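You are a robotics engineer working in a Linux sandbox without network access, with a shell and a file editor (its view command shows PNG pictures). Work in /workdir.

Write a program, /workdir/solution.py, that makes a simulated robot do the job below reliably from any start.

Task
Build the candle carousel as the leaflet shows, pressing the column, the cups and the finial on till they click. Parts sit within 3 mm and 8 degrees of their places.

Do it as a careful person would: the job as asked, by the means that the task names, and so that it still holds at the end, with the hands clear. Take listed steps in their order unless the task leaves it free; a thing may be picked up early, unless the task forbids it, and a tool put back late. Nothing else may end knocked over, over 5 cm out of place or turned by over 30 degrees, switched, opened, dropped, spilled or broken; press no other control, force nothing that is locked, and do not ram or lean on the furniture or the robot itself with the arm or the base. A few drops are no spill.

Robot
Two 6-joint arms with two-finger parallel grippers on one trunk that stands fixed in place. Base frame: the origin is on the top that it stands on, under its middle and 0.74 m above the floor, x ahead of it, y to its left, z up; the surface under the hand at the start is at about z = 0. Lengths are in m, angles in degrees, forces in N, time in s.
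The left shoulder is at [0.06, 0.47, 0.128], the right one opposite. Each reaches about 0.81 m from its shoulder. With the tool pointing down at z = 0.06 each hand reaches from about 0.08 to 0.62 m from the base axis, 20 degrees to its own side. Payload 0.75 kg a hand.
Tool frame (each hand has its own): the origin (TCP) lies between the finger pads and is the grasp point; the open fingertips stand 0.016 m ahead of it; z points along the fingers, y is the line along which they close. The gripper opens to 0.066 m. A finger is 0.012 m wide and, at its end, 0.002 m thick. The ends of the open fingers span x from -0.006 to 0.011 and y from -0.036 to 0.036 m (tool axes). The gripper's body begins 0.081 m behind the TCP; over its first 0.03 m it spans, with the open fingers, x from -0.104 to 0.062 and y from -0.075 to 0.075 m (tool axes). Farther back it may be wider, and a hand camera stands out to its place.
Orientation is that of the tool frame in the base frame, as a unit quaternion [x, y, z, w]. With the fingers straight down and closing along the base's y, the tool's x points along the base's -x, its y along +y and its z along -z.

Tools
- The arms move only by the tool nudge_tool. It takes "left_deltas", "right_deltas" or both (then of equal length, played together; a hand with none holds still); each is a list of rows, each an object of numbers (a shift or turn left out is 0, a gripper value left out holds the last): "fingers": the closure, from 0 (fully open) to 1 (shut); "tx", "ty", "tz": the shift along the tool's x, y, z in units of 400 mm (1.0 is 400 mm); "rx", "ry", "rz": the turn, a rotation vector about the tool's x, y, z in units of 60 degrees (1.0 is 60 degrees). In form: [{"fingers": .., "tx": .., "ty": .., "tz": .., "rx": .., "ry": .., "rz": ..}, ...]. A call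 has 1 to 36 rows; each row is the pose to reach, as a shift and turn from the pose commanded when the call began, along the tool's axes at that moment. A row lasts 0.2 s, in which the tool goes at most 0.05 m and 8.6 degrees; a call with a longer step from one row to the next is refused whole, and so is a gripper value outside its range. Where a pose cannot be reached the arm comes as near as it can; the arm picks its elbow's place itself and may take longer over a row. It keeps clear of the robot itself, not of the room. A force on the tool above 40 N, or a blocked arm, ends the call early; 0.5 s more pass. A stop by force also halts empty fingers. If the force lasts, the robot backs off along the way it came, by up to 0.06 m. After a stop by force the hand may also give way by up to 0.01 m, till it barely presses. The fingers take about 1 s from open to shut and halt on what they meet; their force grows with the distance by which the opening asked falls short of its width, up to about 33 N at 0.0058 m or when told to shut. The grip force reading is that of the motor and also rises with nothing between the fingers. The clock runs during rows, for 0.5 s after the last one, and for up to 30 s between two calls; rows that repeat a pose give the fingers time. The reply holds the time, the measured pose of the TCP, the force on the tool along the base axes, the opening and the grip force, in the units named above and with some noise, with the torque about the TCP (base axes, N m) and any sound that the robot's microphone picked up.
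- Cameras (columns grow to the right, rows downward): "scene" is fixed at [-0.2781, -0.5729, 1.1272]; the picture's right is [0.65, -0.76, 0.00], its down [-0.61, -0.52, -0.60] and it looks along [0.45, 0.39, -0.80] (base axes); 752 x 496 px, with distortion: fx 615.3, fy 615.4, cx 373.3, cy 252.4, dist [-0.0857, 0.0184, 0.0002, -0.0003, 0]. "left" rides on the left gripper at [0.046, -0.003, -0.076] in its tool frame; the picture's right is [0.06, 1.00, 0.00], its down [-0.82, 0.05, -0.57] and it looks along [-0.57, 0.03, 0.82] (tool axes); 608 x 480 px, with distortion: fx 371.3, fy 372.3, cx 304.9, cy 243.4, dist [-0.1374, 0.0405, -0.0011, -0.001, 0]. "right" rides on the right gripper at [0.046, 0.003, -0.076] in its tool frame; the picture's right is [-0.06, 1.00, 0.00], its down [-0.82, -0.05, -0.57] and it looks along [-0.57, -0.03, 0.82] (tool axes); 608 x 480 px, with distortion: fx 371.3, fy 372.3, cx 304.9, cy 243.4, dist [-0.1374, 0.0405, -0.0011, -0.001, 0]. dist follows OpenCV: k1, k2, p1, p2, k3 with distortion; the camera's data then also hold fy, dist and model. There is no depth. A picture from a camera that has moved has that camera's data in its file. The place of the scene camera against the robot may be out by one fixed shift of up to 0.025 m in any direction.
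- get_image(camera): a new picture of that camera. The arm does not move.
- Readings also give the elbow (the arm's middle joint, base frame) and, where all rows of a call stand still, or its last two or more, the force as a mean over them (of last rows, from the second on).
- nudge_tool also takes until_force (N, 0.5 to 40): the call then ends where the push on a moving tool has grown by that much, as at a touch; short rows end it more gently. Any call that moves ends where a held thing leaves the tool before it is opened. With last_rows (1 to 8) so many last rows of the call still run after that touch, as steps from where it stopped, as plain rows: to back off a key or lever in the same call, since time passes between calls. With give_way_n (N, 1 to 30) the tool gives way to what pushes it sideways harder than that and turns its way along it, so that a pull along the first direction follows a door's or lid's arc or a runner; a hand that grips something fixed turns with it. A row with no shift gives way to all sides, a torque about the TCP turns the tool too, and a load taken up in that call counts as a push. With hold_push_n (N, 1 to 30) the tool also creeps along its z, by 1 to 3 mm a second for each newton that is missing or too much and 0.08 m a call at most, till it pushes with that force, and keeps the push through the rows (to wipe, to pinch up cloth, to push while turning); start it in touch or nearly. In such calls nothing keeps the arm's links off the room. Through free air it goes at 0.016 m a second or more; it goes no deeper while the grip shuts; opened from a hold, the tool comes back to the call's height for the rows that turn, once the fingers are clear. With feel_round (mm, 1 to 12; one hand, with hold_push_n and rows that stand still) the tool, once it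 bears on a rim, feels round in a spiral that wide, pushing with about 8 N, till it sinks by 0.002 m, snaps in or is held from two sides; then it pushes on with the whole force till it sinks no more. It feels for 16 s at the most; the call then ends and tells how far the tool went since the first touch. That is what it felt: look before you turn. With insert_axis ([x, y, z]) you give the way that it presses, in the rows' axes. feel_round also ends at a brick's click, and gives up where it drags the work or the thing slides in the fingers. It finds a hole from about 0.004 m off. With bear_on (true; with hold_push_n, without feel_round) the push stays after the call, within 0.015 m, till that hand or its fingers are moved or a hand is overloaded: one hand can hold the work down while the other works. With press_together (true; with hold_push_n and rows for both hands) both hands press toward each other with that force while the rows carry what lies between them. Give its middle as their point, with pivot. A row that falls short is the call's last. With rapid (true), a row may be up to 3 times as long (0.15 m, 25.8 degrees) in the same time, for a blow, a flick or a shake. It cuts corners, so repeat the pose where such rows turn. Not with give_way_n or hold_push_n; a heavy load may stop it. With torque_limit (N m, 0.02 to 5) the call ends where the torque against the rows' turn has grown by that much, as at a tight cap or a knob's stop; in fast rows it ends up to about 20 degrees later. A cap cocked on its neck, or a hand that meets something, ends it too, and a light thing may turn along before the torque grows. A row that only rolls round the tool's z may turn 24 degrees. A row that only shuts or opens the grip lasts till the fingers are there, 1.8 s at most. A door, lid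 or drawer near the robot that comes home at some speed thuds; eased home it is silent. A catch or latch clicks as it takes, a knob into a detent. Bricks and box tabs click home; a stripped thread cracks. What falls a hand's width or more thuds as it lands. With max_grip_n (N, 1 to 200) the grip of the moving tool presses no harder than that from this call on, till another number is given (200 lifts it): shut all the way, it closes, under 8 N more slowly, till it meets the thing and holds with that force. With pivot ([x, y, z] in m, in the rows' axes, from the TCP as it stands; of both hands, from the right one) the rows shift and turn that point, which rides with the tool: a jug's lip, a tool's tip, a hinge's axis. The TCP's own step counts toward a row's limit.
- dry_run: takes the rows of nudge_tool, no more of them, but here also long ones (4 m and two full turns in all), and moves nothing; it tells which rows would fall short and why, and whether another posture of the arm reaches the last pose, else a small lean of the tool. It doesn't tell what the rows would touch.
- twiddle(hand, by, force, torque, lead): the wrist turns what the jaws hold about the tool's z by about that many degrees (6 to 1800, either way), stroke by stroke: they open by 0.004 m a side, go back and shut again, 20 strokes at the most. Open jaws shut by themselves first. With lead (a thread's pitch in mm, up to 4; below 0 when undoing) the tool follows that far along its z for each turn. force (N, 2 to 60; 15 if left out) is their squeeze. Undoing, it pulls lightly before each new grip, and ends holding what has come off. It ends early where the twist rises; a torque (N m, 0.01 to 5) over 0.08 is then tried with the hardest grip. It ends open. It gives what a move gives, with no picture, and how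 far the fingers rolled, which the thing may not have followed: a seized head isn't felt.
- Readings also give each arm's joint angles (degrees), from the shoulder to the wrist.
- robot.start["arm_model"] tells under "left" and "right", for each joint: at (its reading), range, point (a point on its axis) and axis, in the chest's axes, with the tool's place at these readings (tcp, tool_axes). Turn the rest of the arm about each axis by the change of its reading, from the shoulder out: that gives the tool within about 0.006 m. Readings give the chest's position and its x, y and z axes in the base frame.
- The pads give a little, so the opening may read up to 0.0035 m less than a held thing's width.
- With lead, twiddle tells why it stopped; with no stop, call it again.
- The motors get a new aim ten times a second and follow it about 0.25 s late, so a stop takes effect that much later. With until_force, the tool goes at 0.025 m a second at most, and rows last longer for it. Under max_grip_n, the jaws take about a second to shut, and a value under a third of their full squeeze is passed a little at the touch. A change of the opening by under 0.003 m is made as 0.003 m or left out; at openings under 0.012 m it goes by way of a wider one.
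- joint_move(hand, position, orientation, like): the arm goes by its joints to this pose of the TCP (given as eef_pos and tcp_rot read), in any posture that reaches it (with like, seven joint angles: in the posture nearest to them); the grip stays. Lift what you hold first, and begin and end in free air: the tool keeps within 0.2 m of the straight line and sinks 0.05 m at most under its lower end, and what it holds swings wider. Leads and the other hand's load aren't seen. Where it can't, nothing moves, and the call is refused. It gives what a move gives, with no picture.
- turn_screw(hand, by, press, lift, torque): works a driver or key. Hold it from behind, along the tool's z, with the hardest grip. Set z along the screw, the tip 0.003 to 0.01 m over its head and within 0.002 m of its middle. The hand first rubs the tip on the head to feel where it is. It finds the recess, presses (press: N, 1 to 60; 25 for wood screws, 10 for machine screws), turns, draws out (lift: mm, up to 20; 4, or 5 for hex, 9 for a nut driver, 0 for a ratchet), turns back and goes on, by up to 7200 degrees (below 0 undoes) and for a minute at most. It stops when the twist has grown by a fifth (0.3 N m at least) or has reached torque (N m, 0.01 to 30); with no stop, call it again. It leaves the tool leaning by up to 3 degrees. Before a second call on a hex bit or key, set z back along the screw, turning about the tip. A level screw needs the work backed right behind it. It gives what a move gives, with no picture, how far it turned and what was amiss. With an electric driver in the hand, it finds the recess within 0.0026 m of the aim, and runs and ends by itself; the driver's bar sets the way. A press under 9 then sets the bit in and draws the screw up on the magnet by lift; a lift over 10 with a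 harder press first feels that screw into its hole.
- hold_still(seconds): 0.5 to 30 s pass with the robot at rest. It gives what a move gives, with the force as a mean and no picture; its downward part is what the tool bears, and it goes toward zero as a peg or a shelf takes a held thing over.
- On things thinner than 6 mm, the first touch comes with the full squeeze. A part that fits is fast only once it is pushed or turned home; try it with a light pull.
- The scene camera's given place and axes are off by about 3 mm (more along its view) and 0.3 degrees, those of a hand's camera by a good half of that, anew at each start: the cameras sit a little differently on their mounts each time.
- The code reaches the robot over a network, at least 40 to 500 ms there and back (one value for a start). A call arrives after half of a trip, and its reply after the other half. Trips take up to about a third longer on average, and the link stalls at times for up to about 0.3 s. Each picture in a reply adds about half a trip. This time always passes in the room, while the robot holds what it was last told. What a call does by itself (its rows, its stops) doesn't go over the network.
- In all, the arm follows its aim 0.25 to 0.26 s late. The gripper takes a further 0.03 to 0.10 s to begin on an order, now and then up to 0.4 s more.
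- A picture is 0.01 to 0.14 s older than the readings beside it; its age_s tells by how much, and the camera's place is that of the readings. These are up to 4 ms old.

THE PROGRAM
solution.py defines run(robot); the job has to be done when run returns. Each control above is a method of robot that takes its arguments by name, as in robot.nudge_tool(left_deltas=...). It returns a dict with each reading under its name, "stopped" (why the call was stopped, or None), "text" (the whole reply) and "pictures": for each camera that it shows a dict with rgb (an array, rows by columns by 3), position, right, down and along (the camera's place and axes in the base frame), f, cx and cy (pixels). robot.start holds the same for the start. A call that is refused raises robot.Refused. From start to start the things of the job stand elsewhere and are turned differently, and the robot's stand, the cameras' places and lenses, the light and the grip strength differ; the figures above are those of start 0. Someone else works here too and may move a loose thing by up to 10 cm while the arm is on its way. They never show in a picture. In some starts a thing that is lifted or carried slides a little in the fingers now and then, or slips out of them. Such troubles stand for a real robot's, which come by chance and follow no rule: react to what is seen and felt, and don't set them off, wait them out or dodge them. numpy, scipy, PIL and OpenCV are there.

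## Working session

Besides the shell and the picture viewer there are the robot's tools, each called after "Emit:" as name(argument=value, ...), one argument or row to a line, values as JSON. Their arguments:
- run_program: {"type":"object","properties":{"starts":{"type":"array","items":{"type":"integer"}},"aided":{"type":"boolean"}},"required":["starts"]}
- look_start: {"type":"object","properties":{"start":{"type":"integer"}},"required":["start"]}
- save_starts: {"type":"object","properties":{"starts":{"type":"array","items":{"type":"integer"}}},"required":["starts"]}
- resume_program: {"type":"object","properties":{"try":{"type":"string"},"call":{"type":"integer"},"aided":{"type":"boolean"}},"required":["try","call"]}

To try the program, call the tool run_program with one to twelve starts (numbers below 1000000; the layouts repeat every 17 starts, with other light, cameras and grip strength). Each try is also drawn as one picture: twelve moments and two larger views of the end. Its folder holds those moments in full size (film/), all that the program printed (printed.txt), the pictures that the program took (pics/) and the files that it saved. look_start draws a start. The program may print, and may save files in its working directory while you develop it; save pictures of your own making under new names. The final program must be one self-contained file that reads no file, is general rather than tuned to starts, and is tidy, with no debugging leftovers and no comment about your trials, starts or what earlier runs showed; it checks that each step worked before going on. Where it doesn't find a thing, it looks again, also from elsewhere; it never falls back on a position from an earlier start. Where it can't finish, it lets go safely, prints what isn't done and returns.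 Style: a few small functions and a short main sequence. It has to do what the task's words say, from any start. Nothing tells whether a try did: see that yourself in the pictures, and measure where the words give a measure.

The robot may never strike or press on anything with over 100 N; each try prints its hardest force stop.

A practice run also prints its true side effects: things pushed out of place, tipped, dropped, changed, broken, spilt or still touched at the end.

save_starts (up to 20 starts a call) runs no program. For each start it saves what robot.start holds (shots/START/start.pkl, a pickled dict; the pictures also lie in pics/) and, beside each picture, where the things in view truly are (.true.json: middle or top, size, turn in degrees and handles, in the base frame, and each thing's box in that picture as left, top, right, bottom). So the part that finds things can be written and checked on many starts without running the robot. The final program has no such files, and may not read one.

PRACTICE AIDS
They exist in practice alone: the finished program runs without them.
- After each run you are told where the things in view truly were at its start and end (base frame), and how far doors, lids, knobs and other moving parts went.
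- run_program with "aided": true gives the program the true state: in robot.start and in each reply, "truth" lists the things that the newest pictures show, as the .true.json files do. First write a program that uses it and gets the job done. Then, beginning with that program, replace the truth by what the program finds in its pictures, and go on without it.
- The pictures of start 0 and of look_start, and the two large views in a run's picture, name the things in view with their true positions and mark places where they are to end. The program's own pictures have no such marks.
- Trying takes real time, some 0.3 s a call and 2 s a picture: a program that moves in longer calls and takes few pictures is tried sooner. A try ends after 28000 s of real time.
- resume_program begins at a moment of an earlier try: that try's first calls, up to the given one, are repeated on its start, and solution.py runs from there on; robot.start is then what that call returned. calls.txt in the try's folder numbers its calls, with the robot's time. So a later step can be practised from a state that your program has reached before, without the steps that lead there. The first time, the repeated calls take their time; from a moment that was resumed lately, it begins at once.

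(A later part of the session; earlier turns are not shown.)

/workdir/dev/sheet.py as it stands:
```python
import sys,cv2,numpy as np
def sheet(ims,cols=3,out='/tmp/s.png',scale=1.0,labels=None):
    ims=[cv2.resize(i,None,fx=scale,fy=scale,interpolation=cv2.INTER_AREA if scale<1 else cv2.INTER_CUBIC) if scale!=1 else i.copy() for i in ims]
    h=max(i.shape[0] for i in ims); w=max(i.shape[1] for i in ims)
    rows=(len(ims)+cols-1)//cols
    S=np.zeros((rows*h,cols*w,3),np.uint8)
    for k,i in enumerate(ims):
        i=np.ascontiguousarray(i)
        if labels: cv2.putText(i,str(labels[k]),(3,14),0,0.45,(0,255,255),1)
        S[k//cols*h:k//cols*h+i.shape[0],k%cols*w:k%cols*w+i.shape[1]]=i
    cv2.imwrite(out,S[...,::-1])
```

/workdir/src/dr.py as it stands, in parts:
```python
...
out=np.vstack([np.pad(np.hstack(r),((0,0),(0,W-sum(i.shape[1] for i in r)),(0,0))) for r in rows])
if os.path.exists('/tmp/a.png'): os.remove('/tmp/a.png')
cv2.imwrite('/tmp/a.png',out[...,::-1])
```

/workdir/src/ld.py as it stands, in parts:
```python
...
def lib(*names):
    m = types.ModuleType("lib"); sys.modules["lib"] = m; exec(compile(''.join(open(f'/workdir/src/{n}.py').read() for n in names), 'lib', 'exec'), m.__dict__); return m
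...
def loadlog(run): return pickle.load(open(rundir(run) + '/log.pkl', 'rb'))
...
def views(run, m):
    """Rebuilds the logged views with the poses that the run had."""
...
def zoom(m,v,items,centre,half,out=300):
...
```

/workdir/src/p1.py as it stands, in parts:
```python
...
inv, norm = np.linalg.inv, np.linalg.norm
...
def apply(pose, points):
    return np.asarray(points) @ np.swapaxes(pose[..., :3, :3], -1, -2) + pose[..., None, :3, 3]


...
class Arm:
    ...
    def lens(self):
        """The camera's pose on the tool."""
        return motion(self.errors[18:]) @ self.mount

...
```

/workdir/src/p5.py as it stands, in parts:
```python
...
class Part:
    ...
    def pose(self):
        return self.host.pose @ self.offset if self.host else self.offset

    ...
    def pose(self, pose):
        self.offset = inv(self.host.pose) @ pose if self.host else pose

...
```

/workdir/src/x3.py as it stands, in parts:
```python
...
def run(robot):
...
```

```bash
cd /workdir/runs; grep -v "checkpoint\|spy\|closed\|refit\|grasp" 015_start0/say.txt | awk '/down/{ if ($0 ~ /, ([3-9]|[1-9][0-9])\.[0-9]\]$/) print; next} {print}' | cut -c1-130 | head -150
```

```text
[598 0s] MOVE vane left from [402.9 323.4  39.3] t3.6@-33 y0.2 to [301.8 -24.2 204.2] t0.1@-32 y150.0 True lean -30
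[613 924s] hold vane 0.94 0.14 1 open 0.0098 [-0.2  0.1 -0.2] [ 0.4 -0.1 -0.7]
[617 934s] hold vane 0.91 0.14 1 open 0.0098 [-0.1  0.  -0.1] [ 0. -0. -0.]
[617 934s] host hub 0.87 0.85 [ 0.3  0.2 -0.4] [328.8 -39.5 186.2] t0.7@-113 y0.2 [86.9]
[620 937s] hold vane 0.94 0.14 1 open 0.0098 [-0.  0. -0.] [-0. -0. -0.]
[620 937s] host hub 0.85 0.73 [-0.1 -0.1  0.4] [328.7 -39.5 186.6] t0.7@-116 y0.3 [85.]
[620 937s] hover [0. 0.] [0.4 0.6 8.8] 0 [  72.1   20.    62.6  -21.9   73.2 -136.8]
[631 949s]   down 27.5 0.0 [ 1.4 -0.5 -0.5] [2.8, -6.7, 3.1]
[632 950s]   down 30.0 0.0 [ 1.5 -0.7 -0.4] [2.1, -4.2, 5.1]
[633 951s]   down 28.2 1.1428571428571428 [ 1.4 -0.6 -0.4] [1.3, -3.1, 3.6]
[634 952s]   down 28.2 2.2857142857142856 [ 1.4 -0.4 -0.4] [2.2, -4.4, 3.8]
[635 953s]   down 28.2 3.4285714285714284 [ 1.5 -0.4 -0.4] [1.8, -5.1, 6.3]
[636 954s]   down 28.2 4.571428571428571 [ 1.5 -0.3 -0.4] [1.9, -4.8, 6.1]
[637 955s]   down 28.2 5.7142857142857135 [ 1.4  0.2 -0.6] [1.8, -1.6, 3.1]
[638 956s]   down 30.7 5.7142857142857135 [ 1.5  0.2 -0.7] [1.2, -3.5, 6.8]
[639 958s]   down 28.5 6.857142857142856 [ 1.5  0.9 -0.7] [1.5, -1.1, 3.6]
[640 959s]   down 28.5 7.999999999999998 [ 1.5  1.  -0.7] [2.0, -1.5, 6.4]
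[641 960s]   down 28.5 9.14285714285714 [ 1.7  0.9 -0.7] [0.8, -2.4, 10.7]
[641 960s] touch True [ 1.  -0.5]
[646 966s] placed vane 0.93 0.99 [ 0.1 -2.5 -1.7] [ 2.6  4.7 -3.7]
[646 966s] MOVE vane left from [403.2 261.3  39. ] t3.1@-31 y0.2 to [328.5  -8.7 204.4] t0.7@-116 y90.3 True lean -30
[660 987s] hold vane 0.92 0.14 1 open 0.0098 [ 0.4  0.2 -0. ] [ 0.3 -0.5 -0.7]
[663 993s] hold vane 0.89 0.14 1 open 0.0098 [-0.   0.1 -0.1] [ 0.   0.  -0.1]
[663 993s] host hub 0.76 0.59 [ 0.3 -1.  -1. ] [329.  -40.5 185.6] t3.7@140 y-3.6 [76.3]
[666 996s] hold vane 0.97 0.14 1 open 0.0098 [0. 0. 0.] [-0.   0.1  0.1]
[666 996s] host hub 0.87 0.45 [0.1 1.1 0.5] [329.2 -39.5 186.1] t3.0@143 y-3.8 [86.8]
[666 996s] hover [0. 0.] [ 0.1  0.2 10.8] 0 [ 52.3  19.4  63.5  22.1  72.4 135.5]
[672 1002s]   down 15.0 0.0 [ 0.  -1.  14.4] [3.7, -4.0, 3.7]
[673 1004s]   down 17.5 0.0 [-0.2 -1.2 14.2] [3.3, -5.6, 4.3]
[676 1007s]   down 20.6 1.1428571428571428 [-1.  -1.1 14. ] [2.6, -3.4, 7.3]
[679 1010s]   down 20.8 2.2857142857142856 [-1.9 -1.4  7.8] [2.6, -5.3, 3.2]
[681 1012s]   down 25.8 2.2857142857142856 [-2.4 -1.7  4.2] [2.2, -4.8, 3.1]
[682 1013s]   down 28.3 2.2857142857142856 [-2.4 -1.9  1.5] [1.8, -6.6, 3.1]
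[683 1014s]   down 30.8 2.2857142857142856 [-2.4 -1.8  0. ] [2.7, -6.4, 3.5]
[684 1015s]   down 33.3 2.2857142857142856 [-2.3 -1.7  0. ] [4.0, -7.1, 7.0]
[686 1017s]   down 32.3 3.4285714285714284 [-2.4 -1.7  0.1] [4.6, -9.2, 5.6]
[687 1018s]   down 29.8 4.571428571428571 [-2.5 -1.6  0.2] [2.1, -6.3, 3.3]
[689 1020s]   down 34.8 4.571428571428571 [-2.4 -1.6  0.1] [4.1, -8.3, 10.3]
[689 1020s] touch True [-0.2 -1.2]
[694 1027s] placed vane 0.93 0.99 [-0.1  2.1  0.2] [3.4 3.4 3.1]
[694 1027s] MOVE vane right from [ 406.6 -339.2   39.2] t2.9@-26 y-0.1 to [356.2 -25.2 204.3] t3.0@143 y26.2 True lean -30
[709 1049s] hold vane 0.84 0.55 1 open 0.0109 [0.7 0.2 1.4] [0.1 0.9 0.5]
[711 1053s] hold vane 0.84 0.55 1 open 0.0109 [-0.1  0.5  0.2] [ 0.3 -0.6  0.2]
[711 1053s] host hub 0.76 0.29 [-0.5 -0.6 -0. ] [328.7 -40.1 186. ] t2.6@104 y-0.5 [76.2]
[714 1056s] hold vane 0.68 0.53 20 open 0.0109 [0.2 0.6 1.3] [-0.5  1.   0.8]
[714 1056s] host hub 0.77 0.36 [-0.1  0.1  0.4] [328.5 -40.  186.5] t2.6@80 y-0.5 [77.3]
[716 1059s] hover [0. 0.] [-0.9 -0.2  8.5] 2 [ 45.1  32.9  40.9  29.   98.4 111.1]
[718 1061s]   down 5.0 0.0 [ 0.9 -0.1 18.7] [5.8, 6.4, 3.7]
[720 1063s]   down 11.3 0.0 [ 1.5  0.5 14.4] [5.8, 4.9, 4.2]
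[721 1064s]   down 13.1 1.1428571428571428 [ 1.4  0.6 14.2] [4.5, 5.1, 5.0]
[723 1066s]   down 15.8 2.2857142857142856 [ 1.5  0.5 14. ] [5.4, 4.3, 7.9]
[724 1068s]   down 13.5 3.4285714285714284 [ 0.9  0.1 14. ] [1.0, 0.9, 3.3]
[725 1068s]   down 16.0 3.4285714285714284 [ 0.8 -0.3 14. ] [1.9, 1.2, 5.2]
[727 1071s]   down 16.0 4.571428571428571 [ 0.5 -1.3 13.8] [4.1, 2.7, 8.8]
[728 1072s]   down 13.7 5.7142857142857135 [ 0.3 -1.4 13.9] [0.6, 0.3, 4.9]
[729 1073s]   down 13.6 6.857142857142856 [ 0.3 -1.4 13.8] [3.8, 1.9, 7.4]
[730 1074s]   down 13.7 7.999999999999998 [ 0.4 -1.6 13.8] [-0.6, -1.0, 5.4]
[731 1075s]   down 13.7 9.14285714285714 [ 0.6 -1.5 13.7] [1.6, 1.7, 8.4]
[732 1076s]   down 13.7 10.285714285714283 [ 0.8 -2.1 13.7] [-3.6, -3.5, 6.1]
[733 1077s]   down 13.8 11.428571428571425 [ 0.9 -2.1 13.7] [-0.5, -0.8, 6.8]
[734 1078s]   down 13.8 12.571428571428568 [ 0.9 -2.2 13.7] [-1.0, -0.6, 9.0]
[735 1079s]   down 13.8 13.71428571428571 [ 1.1 -2.3 13.7] [-1.0, -1.3, 9.9]
[735 1079s] touch False [ 0.9 -0.1]
[738 1081s] hold vane 0.66 0.60 20 open 0.0109 [-0.2  0.5  0.6] [ 0.   0.4 -0.1]
[738 1081s] host hub 0.71 0.41 [ 0.6 -0.   0.7] [329.2 -40.  187.2] t0.8@77 y-5.6 [71.3]
[741 1085s] hover [0. 0.] [ 0.2 -0.8  5.9] 3 [ 45.4  30.8  44.1  26.8  95.9 115.5]
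[742 1086s]   down 2.5 0 [ 0.9  0.1 21. ] [5.8, 5.3, 3.7]
[746 1090s]   down 12.5 0.0 [ 0.3 -0.1 12. ] [5.8, 5.0, 3.3]
[747 1092s]   down 15.0 0.0 [ 0.2  0.2 11.9] [4.8, 5.3, 3.7]
[748 1092s]   down 17.5 0.0 [-0.2  0.4 11.8] [6.3, 3.9, 5.5]
[751 1096s]   down 18.1 0.0 [-1.5 -0.8 12.1] [4.6, 4.1, 4.3]
[752 1097s]   down 20.6 0.0 [-1.6 -0.6 12.1] [5.0, 4.6, 6.8]
[754 1099s]   down 15.2 1.1428571428571428 [-3.3 -2.3 12.3] [4.6, 3.9, 4.6]
[755 1100s]   down 17.7 1.1428571428571428 [-3.5 -2.1 12.3] [3.8, 3.6, 6.1]
[759 1104s]   down 20.1 2.2857142857142856 [-2.  -1.7 12. ] [4.1, 3.2, 7.9]
[762 1107s]   down 17.9 3.4285714285714284 [-1.3 -2.  12.2] [2.1, 1.3, 4.2]
[763 1108s]   down 20.4 3.4285714285714284 [-1.9 -0.7 12.2] [2.8, 2.3, 9.1]
[766 1112s]   down 17.6 4.571428571428571 [-1.8 -2.2 12.2] [2.7, 2.3, 8.4]
[768 1114s]   down 15.1 5.7142857142857135 [-2.3 -2.4 12.2] [2.5, 1.4, 8.1]
[770 1116s]   down 15.1 6.857142857142856 [-2.3 -2.3 12.2] [0.9, 0.2, 4.5]
[771 1117s]   down 17.6 6.857142857142856 [-2.6 -2.2 12.3] [-2.3, -2.1, 3.3]
[772 1118s]   down 20.1 6.857142857142856 [-2.4 -2.4 12.1] [-0.3, -0.5, 7.6]
[774 1120s]   down 15.2 7.999999999999998 [-2.  -2.9 12. ] [0.3, -0.7, 7.0]
[776 1122s]   down 15.3 9.14285714285714 [-2.2 -2.5 12.3] [-1.0, -1.9, 7.5]
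[778 1124s]   down 15.1 10.285714285714283 [-2.1 -2.6 12.2] [0.9, 0.5, 9.2]
[779 1125s]   down 12.7 11.428571428571425 [-2.3 -2.6 12.3] [-3.1, -3.4, 3.9]
[780 1126s]   down 15.2 11.428571428571425 [-2.  -2.4 12.2] [-1.8, -1.4, 9.9]
[781 1127s]   down 12.7 12.571428571428568 [-2.  -2.9 12.2] [-3.1, -3.0, 6.2]
[782 1128s] touch False [ 0.3 -0.1]
[785 1131s] hold vane 0.83 0.62 1 open 0.0109 [-0.7  0.3  0.2] [ 0.2 -1.5 -1. ]
[785 1131s] host hub 0.81 0.41 [-0.9  0.3  0.1] [328.3 -39.7 187.2] t1.6@42 y-0.7 [81.]
[787 1134s] hover [-1.  0.] [ 0.2 -0.2 11.4] 2 [ 45.3  32.2  41.   28.6  98.1 112.3]
[793 1140s]   down 15.0 0.0 [-1.4 -0.4 12.3] [6.1, 5.5, 3.3]
[794 1141s]   down 17.5 0.0 [-1.5 -0.5 12.3] [6.6, 5.8, 4.4]
[796 1143s]   down 20.6 1.1428571428571428 [-1.6 -0.4 12.1] [5.0, 5.1, 7.3]
[798 1145s]   down 20.8 2.2857142857142856 [-1.7 -1.  12.1] [1.2, 2.4, 4.8]
[800 1147s]   down 20.8 3.4285714285714284 [-1.9 -1.4 12.1] [2.1, 2.8, 7.2]
[801 1148s]   down 18.4 4.571428571428571 [-1.8 -1.5 12.1] [-1.1, 0.1, 4.6]
[803 1150s]   down 20.9 5.7142857142857135 [-1.5 -2.7 12.1] [3.7, 2.6, 10.4]
[803 1150s] touch False [-0.8 -0. ]
[806 1153s] hold vane 0.80 0.62 1 open 0.0109 [-0.1  0.2  0.3] [-0.1  0.1 -0.1]
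[806 1153s] host hub 0.82 0.42 [ 0.5  0.1 -0.1] [328.8 -39.6 187.1] t1.1@53 y-3.8 [81.8]
[809 1156s] hover [-0.5  1. ] [0.5 0.  6.3] 3 [ 45.1  32.1  42.1  28.7  97.2 114.8]
[811 1158s]   down 5.0 0.0 [-0.1  0.1 17.5] [4.5, 4.9, 3.4]
[812 1159s]   down 7.5 0.0 [-0.5 -0.  13.5] [7.3, 5.8, 3.4]
[814 1161s]   down 12.5 0.0 [-0.8 -0.3 11.4] [4.9, 4.8, 3.8]
[815 1162s]   down 13.9 0.0 [-0.8 -0.1 11.4] [4.8, 4.4, 3.8]
[817 1164s]   down 16.4 0.0 [-1.1 -0.  11.4] [5.5, 5.3, 4.7]
[819 1167s]   down 16.5 1.1428571428571428 [-1.4 -0.4 11.4] [4.3, 4.6, 5.7]
[821 1169s]   down 16.5 2.2857142857142856 [-1.5 -1.3 11.5] [1.2, 0.7, 3.0]
[822 1170s]   down 19.0 2.2857142857142856 [-1.6 -1.  11.5] [3.6, 2.8, 8.9]
[824 1172s]   down 16.4 3.4285714285714284 [-1.6 -2.1 11.6] [1.8, 1.0, 5.6]
[827 1175s]   down 18.7 4.571428571428571 [-1.8 -1.9 11.5] [3.1, 2.5, 10.9]
[827 1175s] touch False [-0.5 -0. ]
[830 1177s] hold vane 0.64 0.58 20 open 0.0109 [0.2 0.1 0.9] [-0.5  1.3  0.7]
[830 1177s] host hub 0.80 0.42 [ 0.  -0.3  0.3] [328.8 -39.9 187.4] t1.5@82 y-3.8 [80.4]
[831 1179s] hover [-0.5 -1.5] [-0.6 -0.4  9.3] 1 [ 45.1  30.9  43.3  28.1  97.  113.9]
[832 1180s]   down 2.5 0 [-0.3  0.1 23.5] [5.4, 5.3, 3.1]
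[834 1182s]   down 7.5 0.0 [ 0.3 -0.3 17.3] [5.0, 5.6, 3.0]
[837 1186s]   down 15.0 0.0 [-0.5 -0.9 10.6] [4.7, 5.6, 3.3]
[838 1187s]   down 17.5 0.0 [-0.4 -0.9 10.5] [5.3, 4.2, 3.3]
[839 1188s]   down 20.0 0.0 [-0.6 -0.8 10.6] [5.0, 5.6, 5.7]
[842 1191s]   down 22.7 1.1428571428571428 [-1.3 -1.6 10.8] [3.6, 2.9, 7.0]
[845 1194s]   down 22.6 2.2857142857142856 [-1.4 -1.9 10.6] [4.6, 3.1, 7.3]
[848 1197s]   down 22.7 3.4285714285714284 [-1.6 -2.9 10.8] [2.4, 1.3, 7.1]
[850 1200s]   down 20.0 4.571428571428571 [-1.7 -2.4 10.8] [1.9, 1.4, 8.0]
[852 1202s]   down 20.0 5.7142857142857135 [-1.6 -2.3 10.8] [-0.6, 0.1, 6.1]
[854 1204s]   down 20.0 6.857142857142856 [-1.7 -1.8 10.7] [2.8, 2.3, 10.4]
[856 1206s]   down 20.1 7.999999999999998 [-1.7 -2.3 10.7] [-0.2, 0.2, 7.6]
[857 1207s]   down 17.6 9.14285714285714 [-1.8 -2.4 10.8] [-2.8, -2.9, 4.3]
[858 1208s]   down 20.1 9.14285714285714 [-1.7 -2.1 10.6] [2.9, 2.6, 12.6]
[858 1208s] touch False [-0.1 -0.7]
[861 1210s] hold vane 0.86 0.62 1 open 0.0109 [-0.5  0.3  0. ] [ 0.2 -0.9 -0.9]
[861 1210s] host hub 0.79 0.41 [-0.2 -0.   0.2] [328.6 -39.9 187.6] t1.6@47 y-1.3 [79.4]
[862 1212s] hover [0.5 1.5] [-0.4 -0.4  9.2] 1 [ 45.4  32.9  39.8  28.3  98.8 114. ]
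[867 1217s]   down 12.5 0.0 [ 0.2 -0.6 11.8] [5.8, 5.5, 3.5]
[868 1218s]   down 15.0 0.0 [-0.2 -0.9 10.5] [5.4, 5.5, 3.0]
[869 1219s]   down 17.5 0.0 [-0.4 -0.9 10.5] [5.7, 5.4, 3.8]
[870 1220s]   down 20.0 0.0 [-0.3 -1.1 10.3] [6.2, 5.5, 4.8]
[871 1221s]   down 22.5 0.0 [-0.3 -1.1 10.3] [5.8, 5.0, 6.9]
[874 1224s]   down 22.8 1.1428571428571428 [-2.2 -3.2 10.4] [3.3, 2.8, 7.4]
[877 1228s]   down 22.7 2.2857142857142856 [-2.6 -3.2 10.4] [3.2, 2.1, 9.5]
[879 1230s]   down 20.2 3.4285714285714284 [-2.2 -3.1 10.6] [2.7, 2.9, 9.4]
[881 1232s]   down 20.1 4.571428571428571 [-2.2 -2.9 10.6] [3.0, 1.2, 7.9]
[883 1234s]   down 20.0 5.7142857142857135 [-2.5 -3.4 10.7] [-1.6, -1.4, 3.5]
[884 1235s]   down 22.5 5.7142857142857135 [-2.6 -2.9 10.6] [2.4, 2.0, 8.9]
[886 1237s]   down 20.1 6.857142857142856 [-2.4 -2.9 10.6] [2.4, 1.8, 11.3]
[886 1237s] touch False [-0.1 -1.1]
[889 1240s] hold vane 0.68 0.58 20 open 0.0109 [-0.8  0.7  0.4] [0.2 1.3 0. ]
[889 1240s] host hub 0.78 0.39 [-0.2  0.2 -0.8] [328.4 -39.7 186.8] t2.7@56 y1.9 [77.7]
```

```bash
cd /workdir/src; cat > t14.py <<'EOF'
from ld import *
import os
m=lib('p1','p2','p3'); K={k.name:k for k in vars(m).values() if isinstance(k,m.Kind)}
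ims=[]
for a in sys.argv[1:]:
    if '_' in a: run=a; L=loadlog(run); V=views(run,m); continue
    n=int(a); v=V.n(n); D=[(K[e[2]['kind']],e[2]['pose']) for e in L if e[1]=='draw' and e[0]==n]
    c=m.apply(v.pose@np.linalg.inv(v.arm.lens()),[[0,0,0.02]])[0]
    im=zoom(m,v,D,c,0.03,420); cv2.putText(im,f"{run[:3]} {n}",(3,12),0,0.4,(0,255,255),1); ims.append(im)
if os.path.exists('/tmp/a.png'): os.remove('/tmp/a.png')
sheet(ims,3,'/tmp/a.png')
EOF
python t14.py 015_start0 709 714 738 889 014_start0 695 773; grep "refit\|grasp\|closed" ../runs/015_start0/say.txt | tail -4
```

```text
[700 1039s] refit vane 0.95 0.82 [-0.2  0.3 -1.1] [ 406.3 -338.8   38.1] t2.1@-39 y-0.2
[703 1042s] refit vane 0.87 0.71 [-0.3 -0.6  1.9] [ 406.1 -339.5   40. ] t2.6@-16 y0.0
[706 1046s] grasp err [-1.2 -0.6  1.1] 1 [-1.7, -0.7, -0.1] [  3.1  10.1 115.4  36.2  60.7  74. ]
[707 1047s] closed 0.0109 33.4 [-1.1 -0.1  1.2]
```

View /tmp/a.png

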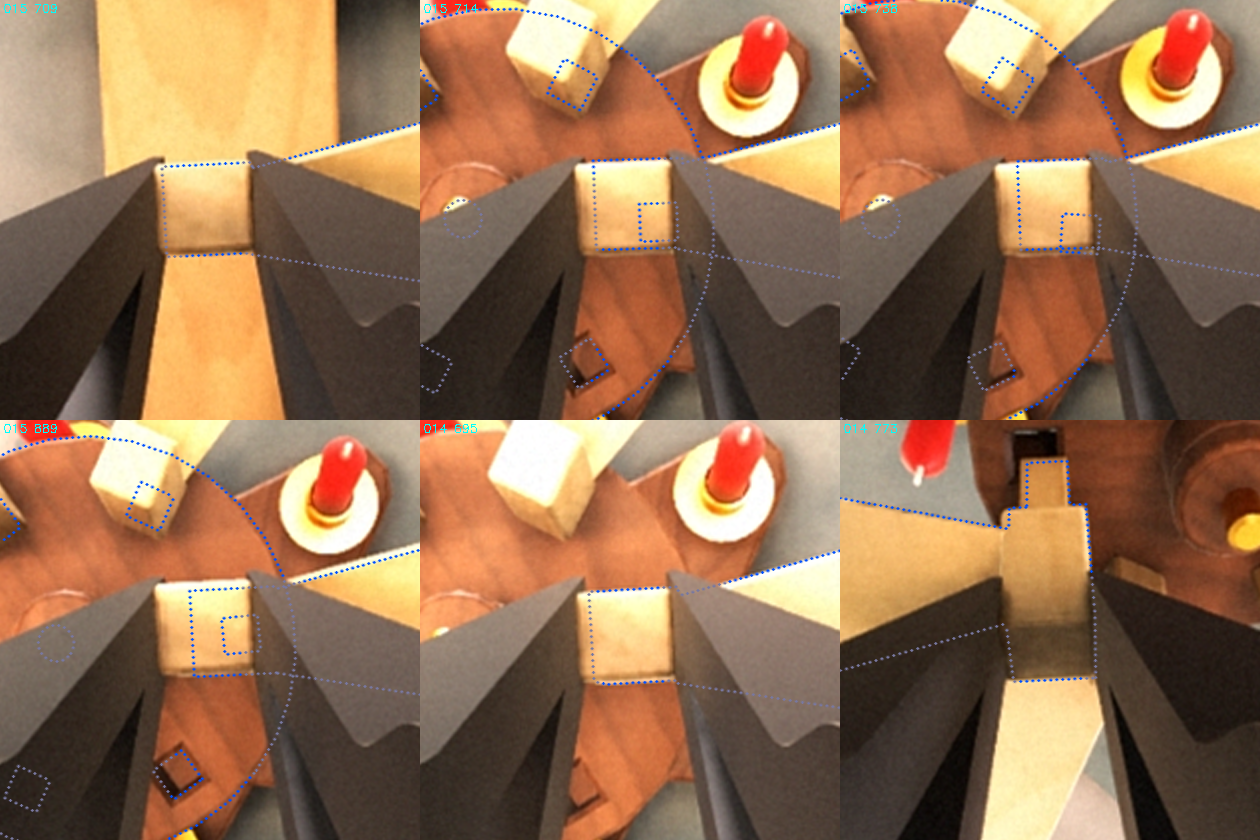

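```bash
cd /workdir/src; wc -l *.py; cat p1.py
```

```text
    56 dbg.py
    29 dr.py
    52 ld.py
     7 mk.py
   301 p1.py
    88 p2.py
    85 p2a.py
   242 p3.py
   213 p3_old.py
   171 p4.py
   215 p5.py
   406 p5_old.py
   248 p6.py
    11 plot.py
    10 t1.py
     4 t10.py
    25 t11.py
     8 t12.py
    18 t13.py
    11 t14.py
    12 t2.py
    15 t3.py
    20 t4.py
    13 t5.py
    20 t6.py
    13 t7.py
    19 t8.py
     9 t9.py
    70 x1.py
    19 x2.py
    13 x3.py
    24 x4.py
  2447 total
"""Builds the candle carousel with two arms, guided by the hand cameras.

Poses are 4x4 matrices in the base frame, lengths are metres, angles degrees.
"""
import itertools
from dataclasses import dataclass, field

import cv2
import numpy as np
from scipy.optimize import least_squares, linear_sum_assignment
from scipy.spatial import ConvexHull, cKDTree
from scipy.spatial.transform import Rotation

inv, norm = np.linalg.inv, np.linalg.norm
MM = 0.001


class Setback(Exception):
    """A step did not work, so things have to be looked at anew."""


# ---------------------------------------------------------------- geometry

def turn(axis, degrees):
    i, j = {"x": (1, 2), "y": (2, 0), "z": (0, 1)}[axis]
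    angle = np.radians(degrees)
    pose = np.zeros(np.shape(angle) + (4, 4)) + np.eye(4)
    pose[..., i, i] = pose[..., j, j] = np.cos(angle)
    pose[..., j, i], pose[..., i, j] = np.sin(angle), -np.sin(angle)
    return pose


def shift(x=0.0, y=0.0, z=0.0):
    pose = np.eye(4)
    pose[:3, 3] = x, y, z
    return pose


def motion(six):
    """Pose from a shift and a rotation vector."""
    pose = shift(*six[:3])
    pose[:3, :3] = Rotation.from_rotvec(six[3:], degrees=True).as_matrix()
    return pose


def rotation_vector(pose):
    return Rotation.from_matrix(pose[..., :3, :3]).as_rotvec(degrees=True)


def apply(pose, points):
    return np.asarray(points) @ np.swapaxes(pose[..., :3, :3], -1, -2) + pose[..., None, :3, 3]


def placed(pose, pieces):
    return [apply(pose, piece) for piece in pieces]


def heading(vector):
    return np.degrees(np.arctan2(vector[1], vector[0]))


def wrap(angle, period=360):
    return (angle + period / 2) % period - period / 2


def tilt(pose):
    return np.degrees(np.arccos(np.clip(pose[2, 2], -1, 1)))


def ring(radius, z, count, first=0):
    angles = np.radians(first + np.arange(count) * 360 / count)
    return np.c_[radius * np.cos(angles), radius * np.sin(angles), np.full(count, z)]


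def pointing_down(azimuth, lean):
    """Tool axes with the fingers down, their tips swung toward the azimuth by lean."""
    return turn("z", azimuth) @ turn("y", 180 - lean)


# -------------------------------------------------------------------- arms

ELBOW, FOREARM, HAND = np.array([0.05955, 0, 0.3]), 0.3, 0.1997
JOINT_RANGE = np.array([[-100, -85, 24, -150, 12, -170], [100, 66, 165, 150, 121, 170]])
JOINT_SAG = np.array([0, 0.15, 0.17, 0.75, 0.25, 0])            # degrees per N m of own weight
JOINT_PLAY = np.array([0.3, 0.72, 0.5, 0.12, 0.08, 0.26])       # lag by friction, degrees
JOINT_GIVE = np.array([1.3, 0.22, 0.25, 1.1, 0.37, 1.5])        # degrees per N m of outer load
TRIM_GAIN = np.repeat([0.5, 0.25], 3)                           # share of a miss that is taken for a lasting one
ERROR_SPREAD = np.repeat([3, 0.5, 10 * MM, 0.5, 1.5 * MM, 0.2], [6, 6, 3, 3, 3, 3])


def link_frames(sign, joints):
    """Frames of the six joints and of the tool, from the shoulder."""
    links = [np.eye(4), np.eye(4), shift(*ELBOW), shift(z=FOREARM), np.eye(4), np.eye(4)]
    frames = [np.eye(4)]
    for link, axis, angle in zip(links, "zyyzyz", np.moveaxis(joints, -1, 0)):
        frames.append(frames[-1] @ link @ turn(axis, angle * sign if axis == "z" else angle))
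    return np.stack(frames[1:] + [frames[-1] @ shift(z=HAND)], -3)


def joint_angles(sign, tool):
    """Joint angles that bring the tool to a pose seen from the shoulder; NaN out of reach."""
    x, y, z = np.moveaxis(tool[..., :3, 3] - HAND * tool[..., :3, 2], -1, 0)
    upper, crook = norm(ELBOW), np.arctan2(ELBOW[0], ELBOW[2])
    cosine = (x * x + y * y + z * z - upper ** 2 - FOREARM ** 2) / (2 * upper * FOREARM)
    bend = np.arccos(np.where(abs(cosine) < 1, cosine, np.nan))
    rise = np.arctan2(np.hypot(x, y), z) - np.arctan2(FOREARM * np.sin(bend), upper + FOREARM * cosine)
    waist, shoulder, elbow = np.degrees([np.arctan2(y, x), rise - crook, bend + crook])
    wrist = turn("y", -shoulder - elbow) @ turn("z", -waist) @ tool
    roll = np.degrees(np.arctan2(wrist[..., 1, 2], wrist[..., 0, 2]))
    pitch = np.degrees(np.arccos(np.clip(wrist[..., 2, 2], -1, 1)))
    spin = np.degrees(np.arctan2(wrist[..., 2, 1], -wrist[..., 2, 0]))
    return np.stack([sign * waist, shoulder, elbow, sign * roll, pitch, sign * spin], -1)


def joint_axes(sign, frames):
    return np.where(np.array([1, 0, 0, 1, 0, 1])[:, None], sign * frames[..., :6, :3, 2], frames[..., :6, :3, 1])


def jacobian(sign, frames, point):
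    """How far a point that rides on the tool moves per radian of each joint (6 x 3)."""
    return np.cross(joint_axes(sign, frames), point[..., None, :] - frames[..., :6, :3, 3])


def weight_torque(sign, joints):
    frames = link_frames(sign, joints)
    masses = [(1, ELBOW / 2), (2, [0, 0, FOREARM / 2]), (6, [-0.02, 0, -0.11])]
    return sum(-0.8 * 9.81 * (np.arange(6) <= link)
               * jacobian(sign, frames, apply(frames[..., link, :, :], [centre])[..., 0, :])[..., 2]
               for link, centre in masses)


def in_range(joints):
    return np.all((joints >= JOINT_RANGE[0]) & (joints <= JOINT_RANGE[1]), -1)


def subdivide(waypoints, step):
    legs = [np.linspace(a, b, int(abs(b - a).max() / step) + 2)[1:] for a, b in zip(waypoints, waypoints[1:])]
    return np.concatenate([waypoints[:1]] + legs)


def camera_pose(picture):
    pose = shift(*picture["position"])
    pose[:3, :3] = Rotation.from_matrix(np.transpose([picture[k] for k in ("right", "down", "along")])).as_matrix()
    return pose


class Arm:
    """One arm, moved and read in true poses: its calibration, sag and friction are allowed for."""

    def __init__(self, robot, side):
        self.robot, self.side, self.reply = robot, side, robot.start
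        self.sign = -1 if side == "left" else 1
        self.shoulder = shift(0.06, -0.47 * self.sign, 0.128)
        self.mount = inv(self.read_pose()) @ camera_pose(robot.start["pictures"][side])
        self.errors = np.zeros(len(ERROR_SPREAD))   # joint offsets, joint give, base pose, camera pose
        self.trim, self.rising, self.clicks = np.zeros(6), np.zeros(6, bool), 0
        self.aim, self.aim_known = self.read_joints(self.read_pose()), False

    def read(self, name):
        return self.reply[f"{self.side}_{name}"]

    def read_pose(self):
        return motion(np.r_[self.read("eef_pos"), Rotation.from_quat(self.read("tcp_rot")).as_rotvec(degrees=True)])

    def read_joints(self, read_pose):
        return joint_angles(self.sign, inv(self.shoulder) @ read_pose)

    def misreading(self, joints):
        return self.errors[:6] + self.errors[6:12] * weight_torque(self.sign, joints)

    def base(self):
        return self.shoulder @ motion(self.errors[12:18])

    def frames(self, joints):
        return self.base() @ link_frames(self.sign, joints)

    def solve(self, tool):
        return joint_angles(self.sign, inv(self.base()) @ tool)

    def joints(self):
        read = self.read_joints(self.read_pose())
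        return read + self.misreading(read)

    def tool(self):
        return self.frames(self.joints())[-1]

    def lens(self):
        """The camera's pose on the tool."""
        return motion(self.errors[18:]) @ self.mount

    def true_camera(self, given):
        read = self.read_joints(given @ inv(self.mount))
        return self.frames(read + self.misreading(read))[..., -1, :, :] @ self.lens()

    def ideal_aim(self, joints):
        """What a frictionless arm would have to be told to stand at these joint angles."""
        read = joints - self.misreading(joints - self.misreading(joints))
        return read - JOINT_SAG * weight_torque(self.sign, read)

    def call(self, rows, **options):
        self.reply = self.robot.nudge_tool(**{self.side + "_deltas": rows}, **options)
        self.clicks += "snap" in self.reply["text"] or "click" in self.reply["text"]
        if self.reply["stopped"]:
            self.aim, self.aim_known = self.ideal_aim(self.joints()), False
            raise Setback(f"the {self.side} arm was stopped: {self.reply['stopped']}")

    def send(self, aims, pace=1.0, rest=0):
        """Plays a path of aimed joint angles as rows."""
        aims = subdivide(np.vstack([self.aim, aims]), 0.5)
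        poses = link_frames(self.sign, aims)[:, -1]
        steps = inv(poses[:-1]) @ poses[1:]
        length = np.maximum(norm(steps[:, :3, 3], axis=1) / 0.036, norm(rotation_vector(steps), axis=1) / 6)
        marks = [*np.flatnonzero(np.diff(np.r_[0, np.cumsum(length / pace) // 1])[:-1]) + 1] + [-1] * (1 + rest)
        for first in range(0, len(marks), 16):
            chunk = marks[first:first + 16]
            deltas = inv(link_frames(self.sign, self.aim)[-1]) @ poses[chunk]
            rows = np.c_[deltas[:, :3, 3] / 0.4, rotation_vector(deltas) / 60].tolist()
            self.call([dict(zip(("tx", "ty", "tz", "rx", "ry", "rz"), row)) for row in rows])
            self.aim = aims[chunk[-1]]

    def follow(self, path, pace=1.0, rest=0):
        """Moves through true joint angles, leading each joint by its friction lag."""
        lags = []
        for step in np.diff(np.vstack([self.joints(), path]), axis=0):
            self.rising = np.where(abs(step) > 0.02, step > 0, self.rising)
            lags.append(np.where(self.rising, JOINT_PLAY, -JOINT_PLAY) + self.trim)
        self.send(self.ideal_aim(np.array(path)) + lags, pace, rest)

    def glide(self, goal, pace=0.5):
        """Moves the tool straight to a pose."""
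        start = self.tool()
        change = np.r_[(inv(start) @ goal)[:3, 3], rotation_vector(inv(start) @ goal)]
        shares = np.linspace(0, 1, int(norm(change[:3]) / 0.01) + 2)[1:]
        path = self.solve(start @ np.array([motion(share * change) for share in shares]))
        if np.isnan(path).any():
            raise Setback(f"the {self.side} arm does not reach that far")
        self.follow(path, pace, rest=1)

    def correct(self, goal, point):
        """One step toward a tool pose; the stiffly running joints move only as far as this point needs them."""
        joints = self.joints()
        frames, wanted = self.frames(joints), self.solve(goal) - joints
        effect = np.c_[np.radians(jacobian(self.sign, frames, apply(frames[-1], [point])[0])) * [1, 1, 0.4] / MM,
                       0.4 * joint_axes(self.sign, frames)]
        options = []
        for moving in (np.array(big + (True,) * 3) for big in itertools.product((False, True), repeat=3)):
            steps = np.linalg.lstsq(effect.T * moving, wanted @ effect, rcond=1e-3)[0] * moving
            doubt = moving * np.where((steps > 0) == self.rising, 0.08, 0.16) * norm(effect, axis=1)
            options.append((norm(np.r_[(wanted - steps) @ effect, doubt[:3]]), moving, steps))
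        _, moving, steps = min(options, key=lambda option: option[0])
        self.rising = np.where(moving, steps > 0, self.rising)
        lead = np.where(self.rising, JOINT_PLAY, -JOINT_PLAY) * np.where(moving, 0.8, 0.3)
        self.send(self.ideal_aim(joints + steps) + lead + self.trim, rest=1)
        self.trim = np.clip(self.trim + moving * TRIM_GAIN * (joints + steps - self.joints()), -0.6, 0.6)

    def settle(self, goal, point=(0, 0, 0), within=0.6 * MM):
        """Corrects till this point of the tool stands where the goal puts it."""
        if np.isnan(self.solve(goal)).any():
            raise Setback(f"the {self.side} arm does not reach that far")
        for attempt in range(8):
            miss = (apply(goal, [point]) - apply(self.tool(), [point]))[0]
            askew = norm(rotation_vector(inv(self.tool()) @ goal))
            if norm(miss * [1, 1, 0.3]) < within * (1 + attempt / 8) and askew < 1.6:
                return
            self.correct(goal, point)

    def plunger(self, point):
        """Gives a function that sinks the tool from here, steers this point of it aside and bears down on it."""
        joints, tool = self.joints(), self.tool()
        frames = self.frames(joints)
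        levers, axes = jacobian(self.sign, frames, apply(tool, [point])[0]), joint_axes(self.sign, frames)
        slope = np.degrees(np.linalg.solve(np.c_[levers, axes].T, [0, 0, -1, 0, 0, 0]))
        willing = np.r_[np.clip(abs(slope[:3]) / 100, 0.1, 1), 1, 1, 1]
        steer = np.degrees(np.linalg.pinv(np.c_[levers, 0.02 * axes].T * willing, 0.06)[:, :2].T * willing)
        start = self.ideal_aim(joints) + np.clip(slope / 100, -0.8, 0.8) * JOINT_PLAY + self.trim
        self.rising = slope > 0

        def plunge(depth, aside=(0, 0), force=0):
            self.send(start + slope * depth + aside @ steer - JOINT_GIVE * levers[:, 2] * force, 0.3, rest=1)
        return plunge

    def relax(self):
        """Takes the push off the tool."""
        self.send(self.ideal_aim(self.joints()) + self.trim, 0.3)

    def resume_aim(self):
        """Ties the aim to a known pose again; the hand has to be in free air."""
        if not self.aim_known:
            aim = self.ideal_aim(self.joints())
            pose = self.shoulder @ link_frames(self.sign, aim)[-1]
            self.reply = self.robot.joint_move(
                hand=self.side, position=pose[:3, 3].tolist(), like=np.insert(aim, 2, 0).tolist(),
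                orientation=Rotation.from_matrix(pose[:3, :3]).as_quat().tolist())
            self.aim, self.aim_known = aim, True

    def set_opening(self, width, **options):
        self.call([{"fingers": float(np.clip(1 - width / 0.066, 0, 1))}] * 2, **options)

    def look(self):
        picture = self.robot.get_image(camera=self.side)["pictures"][self.side]
        return View(picture, self)
```

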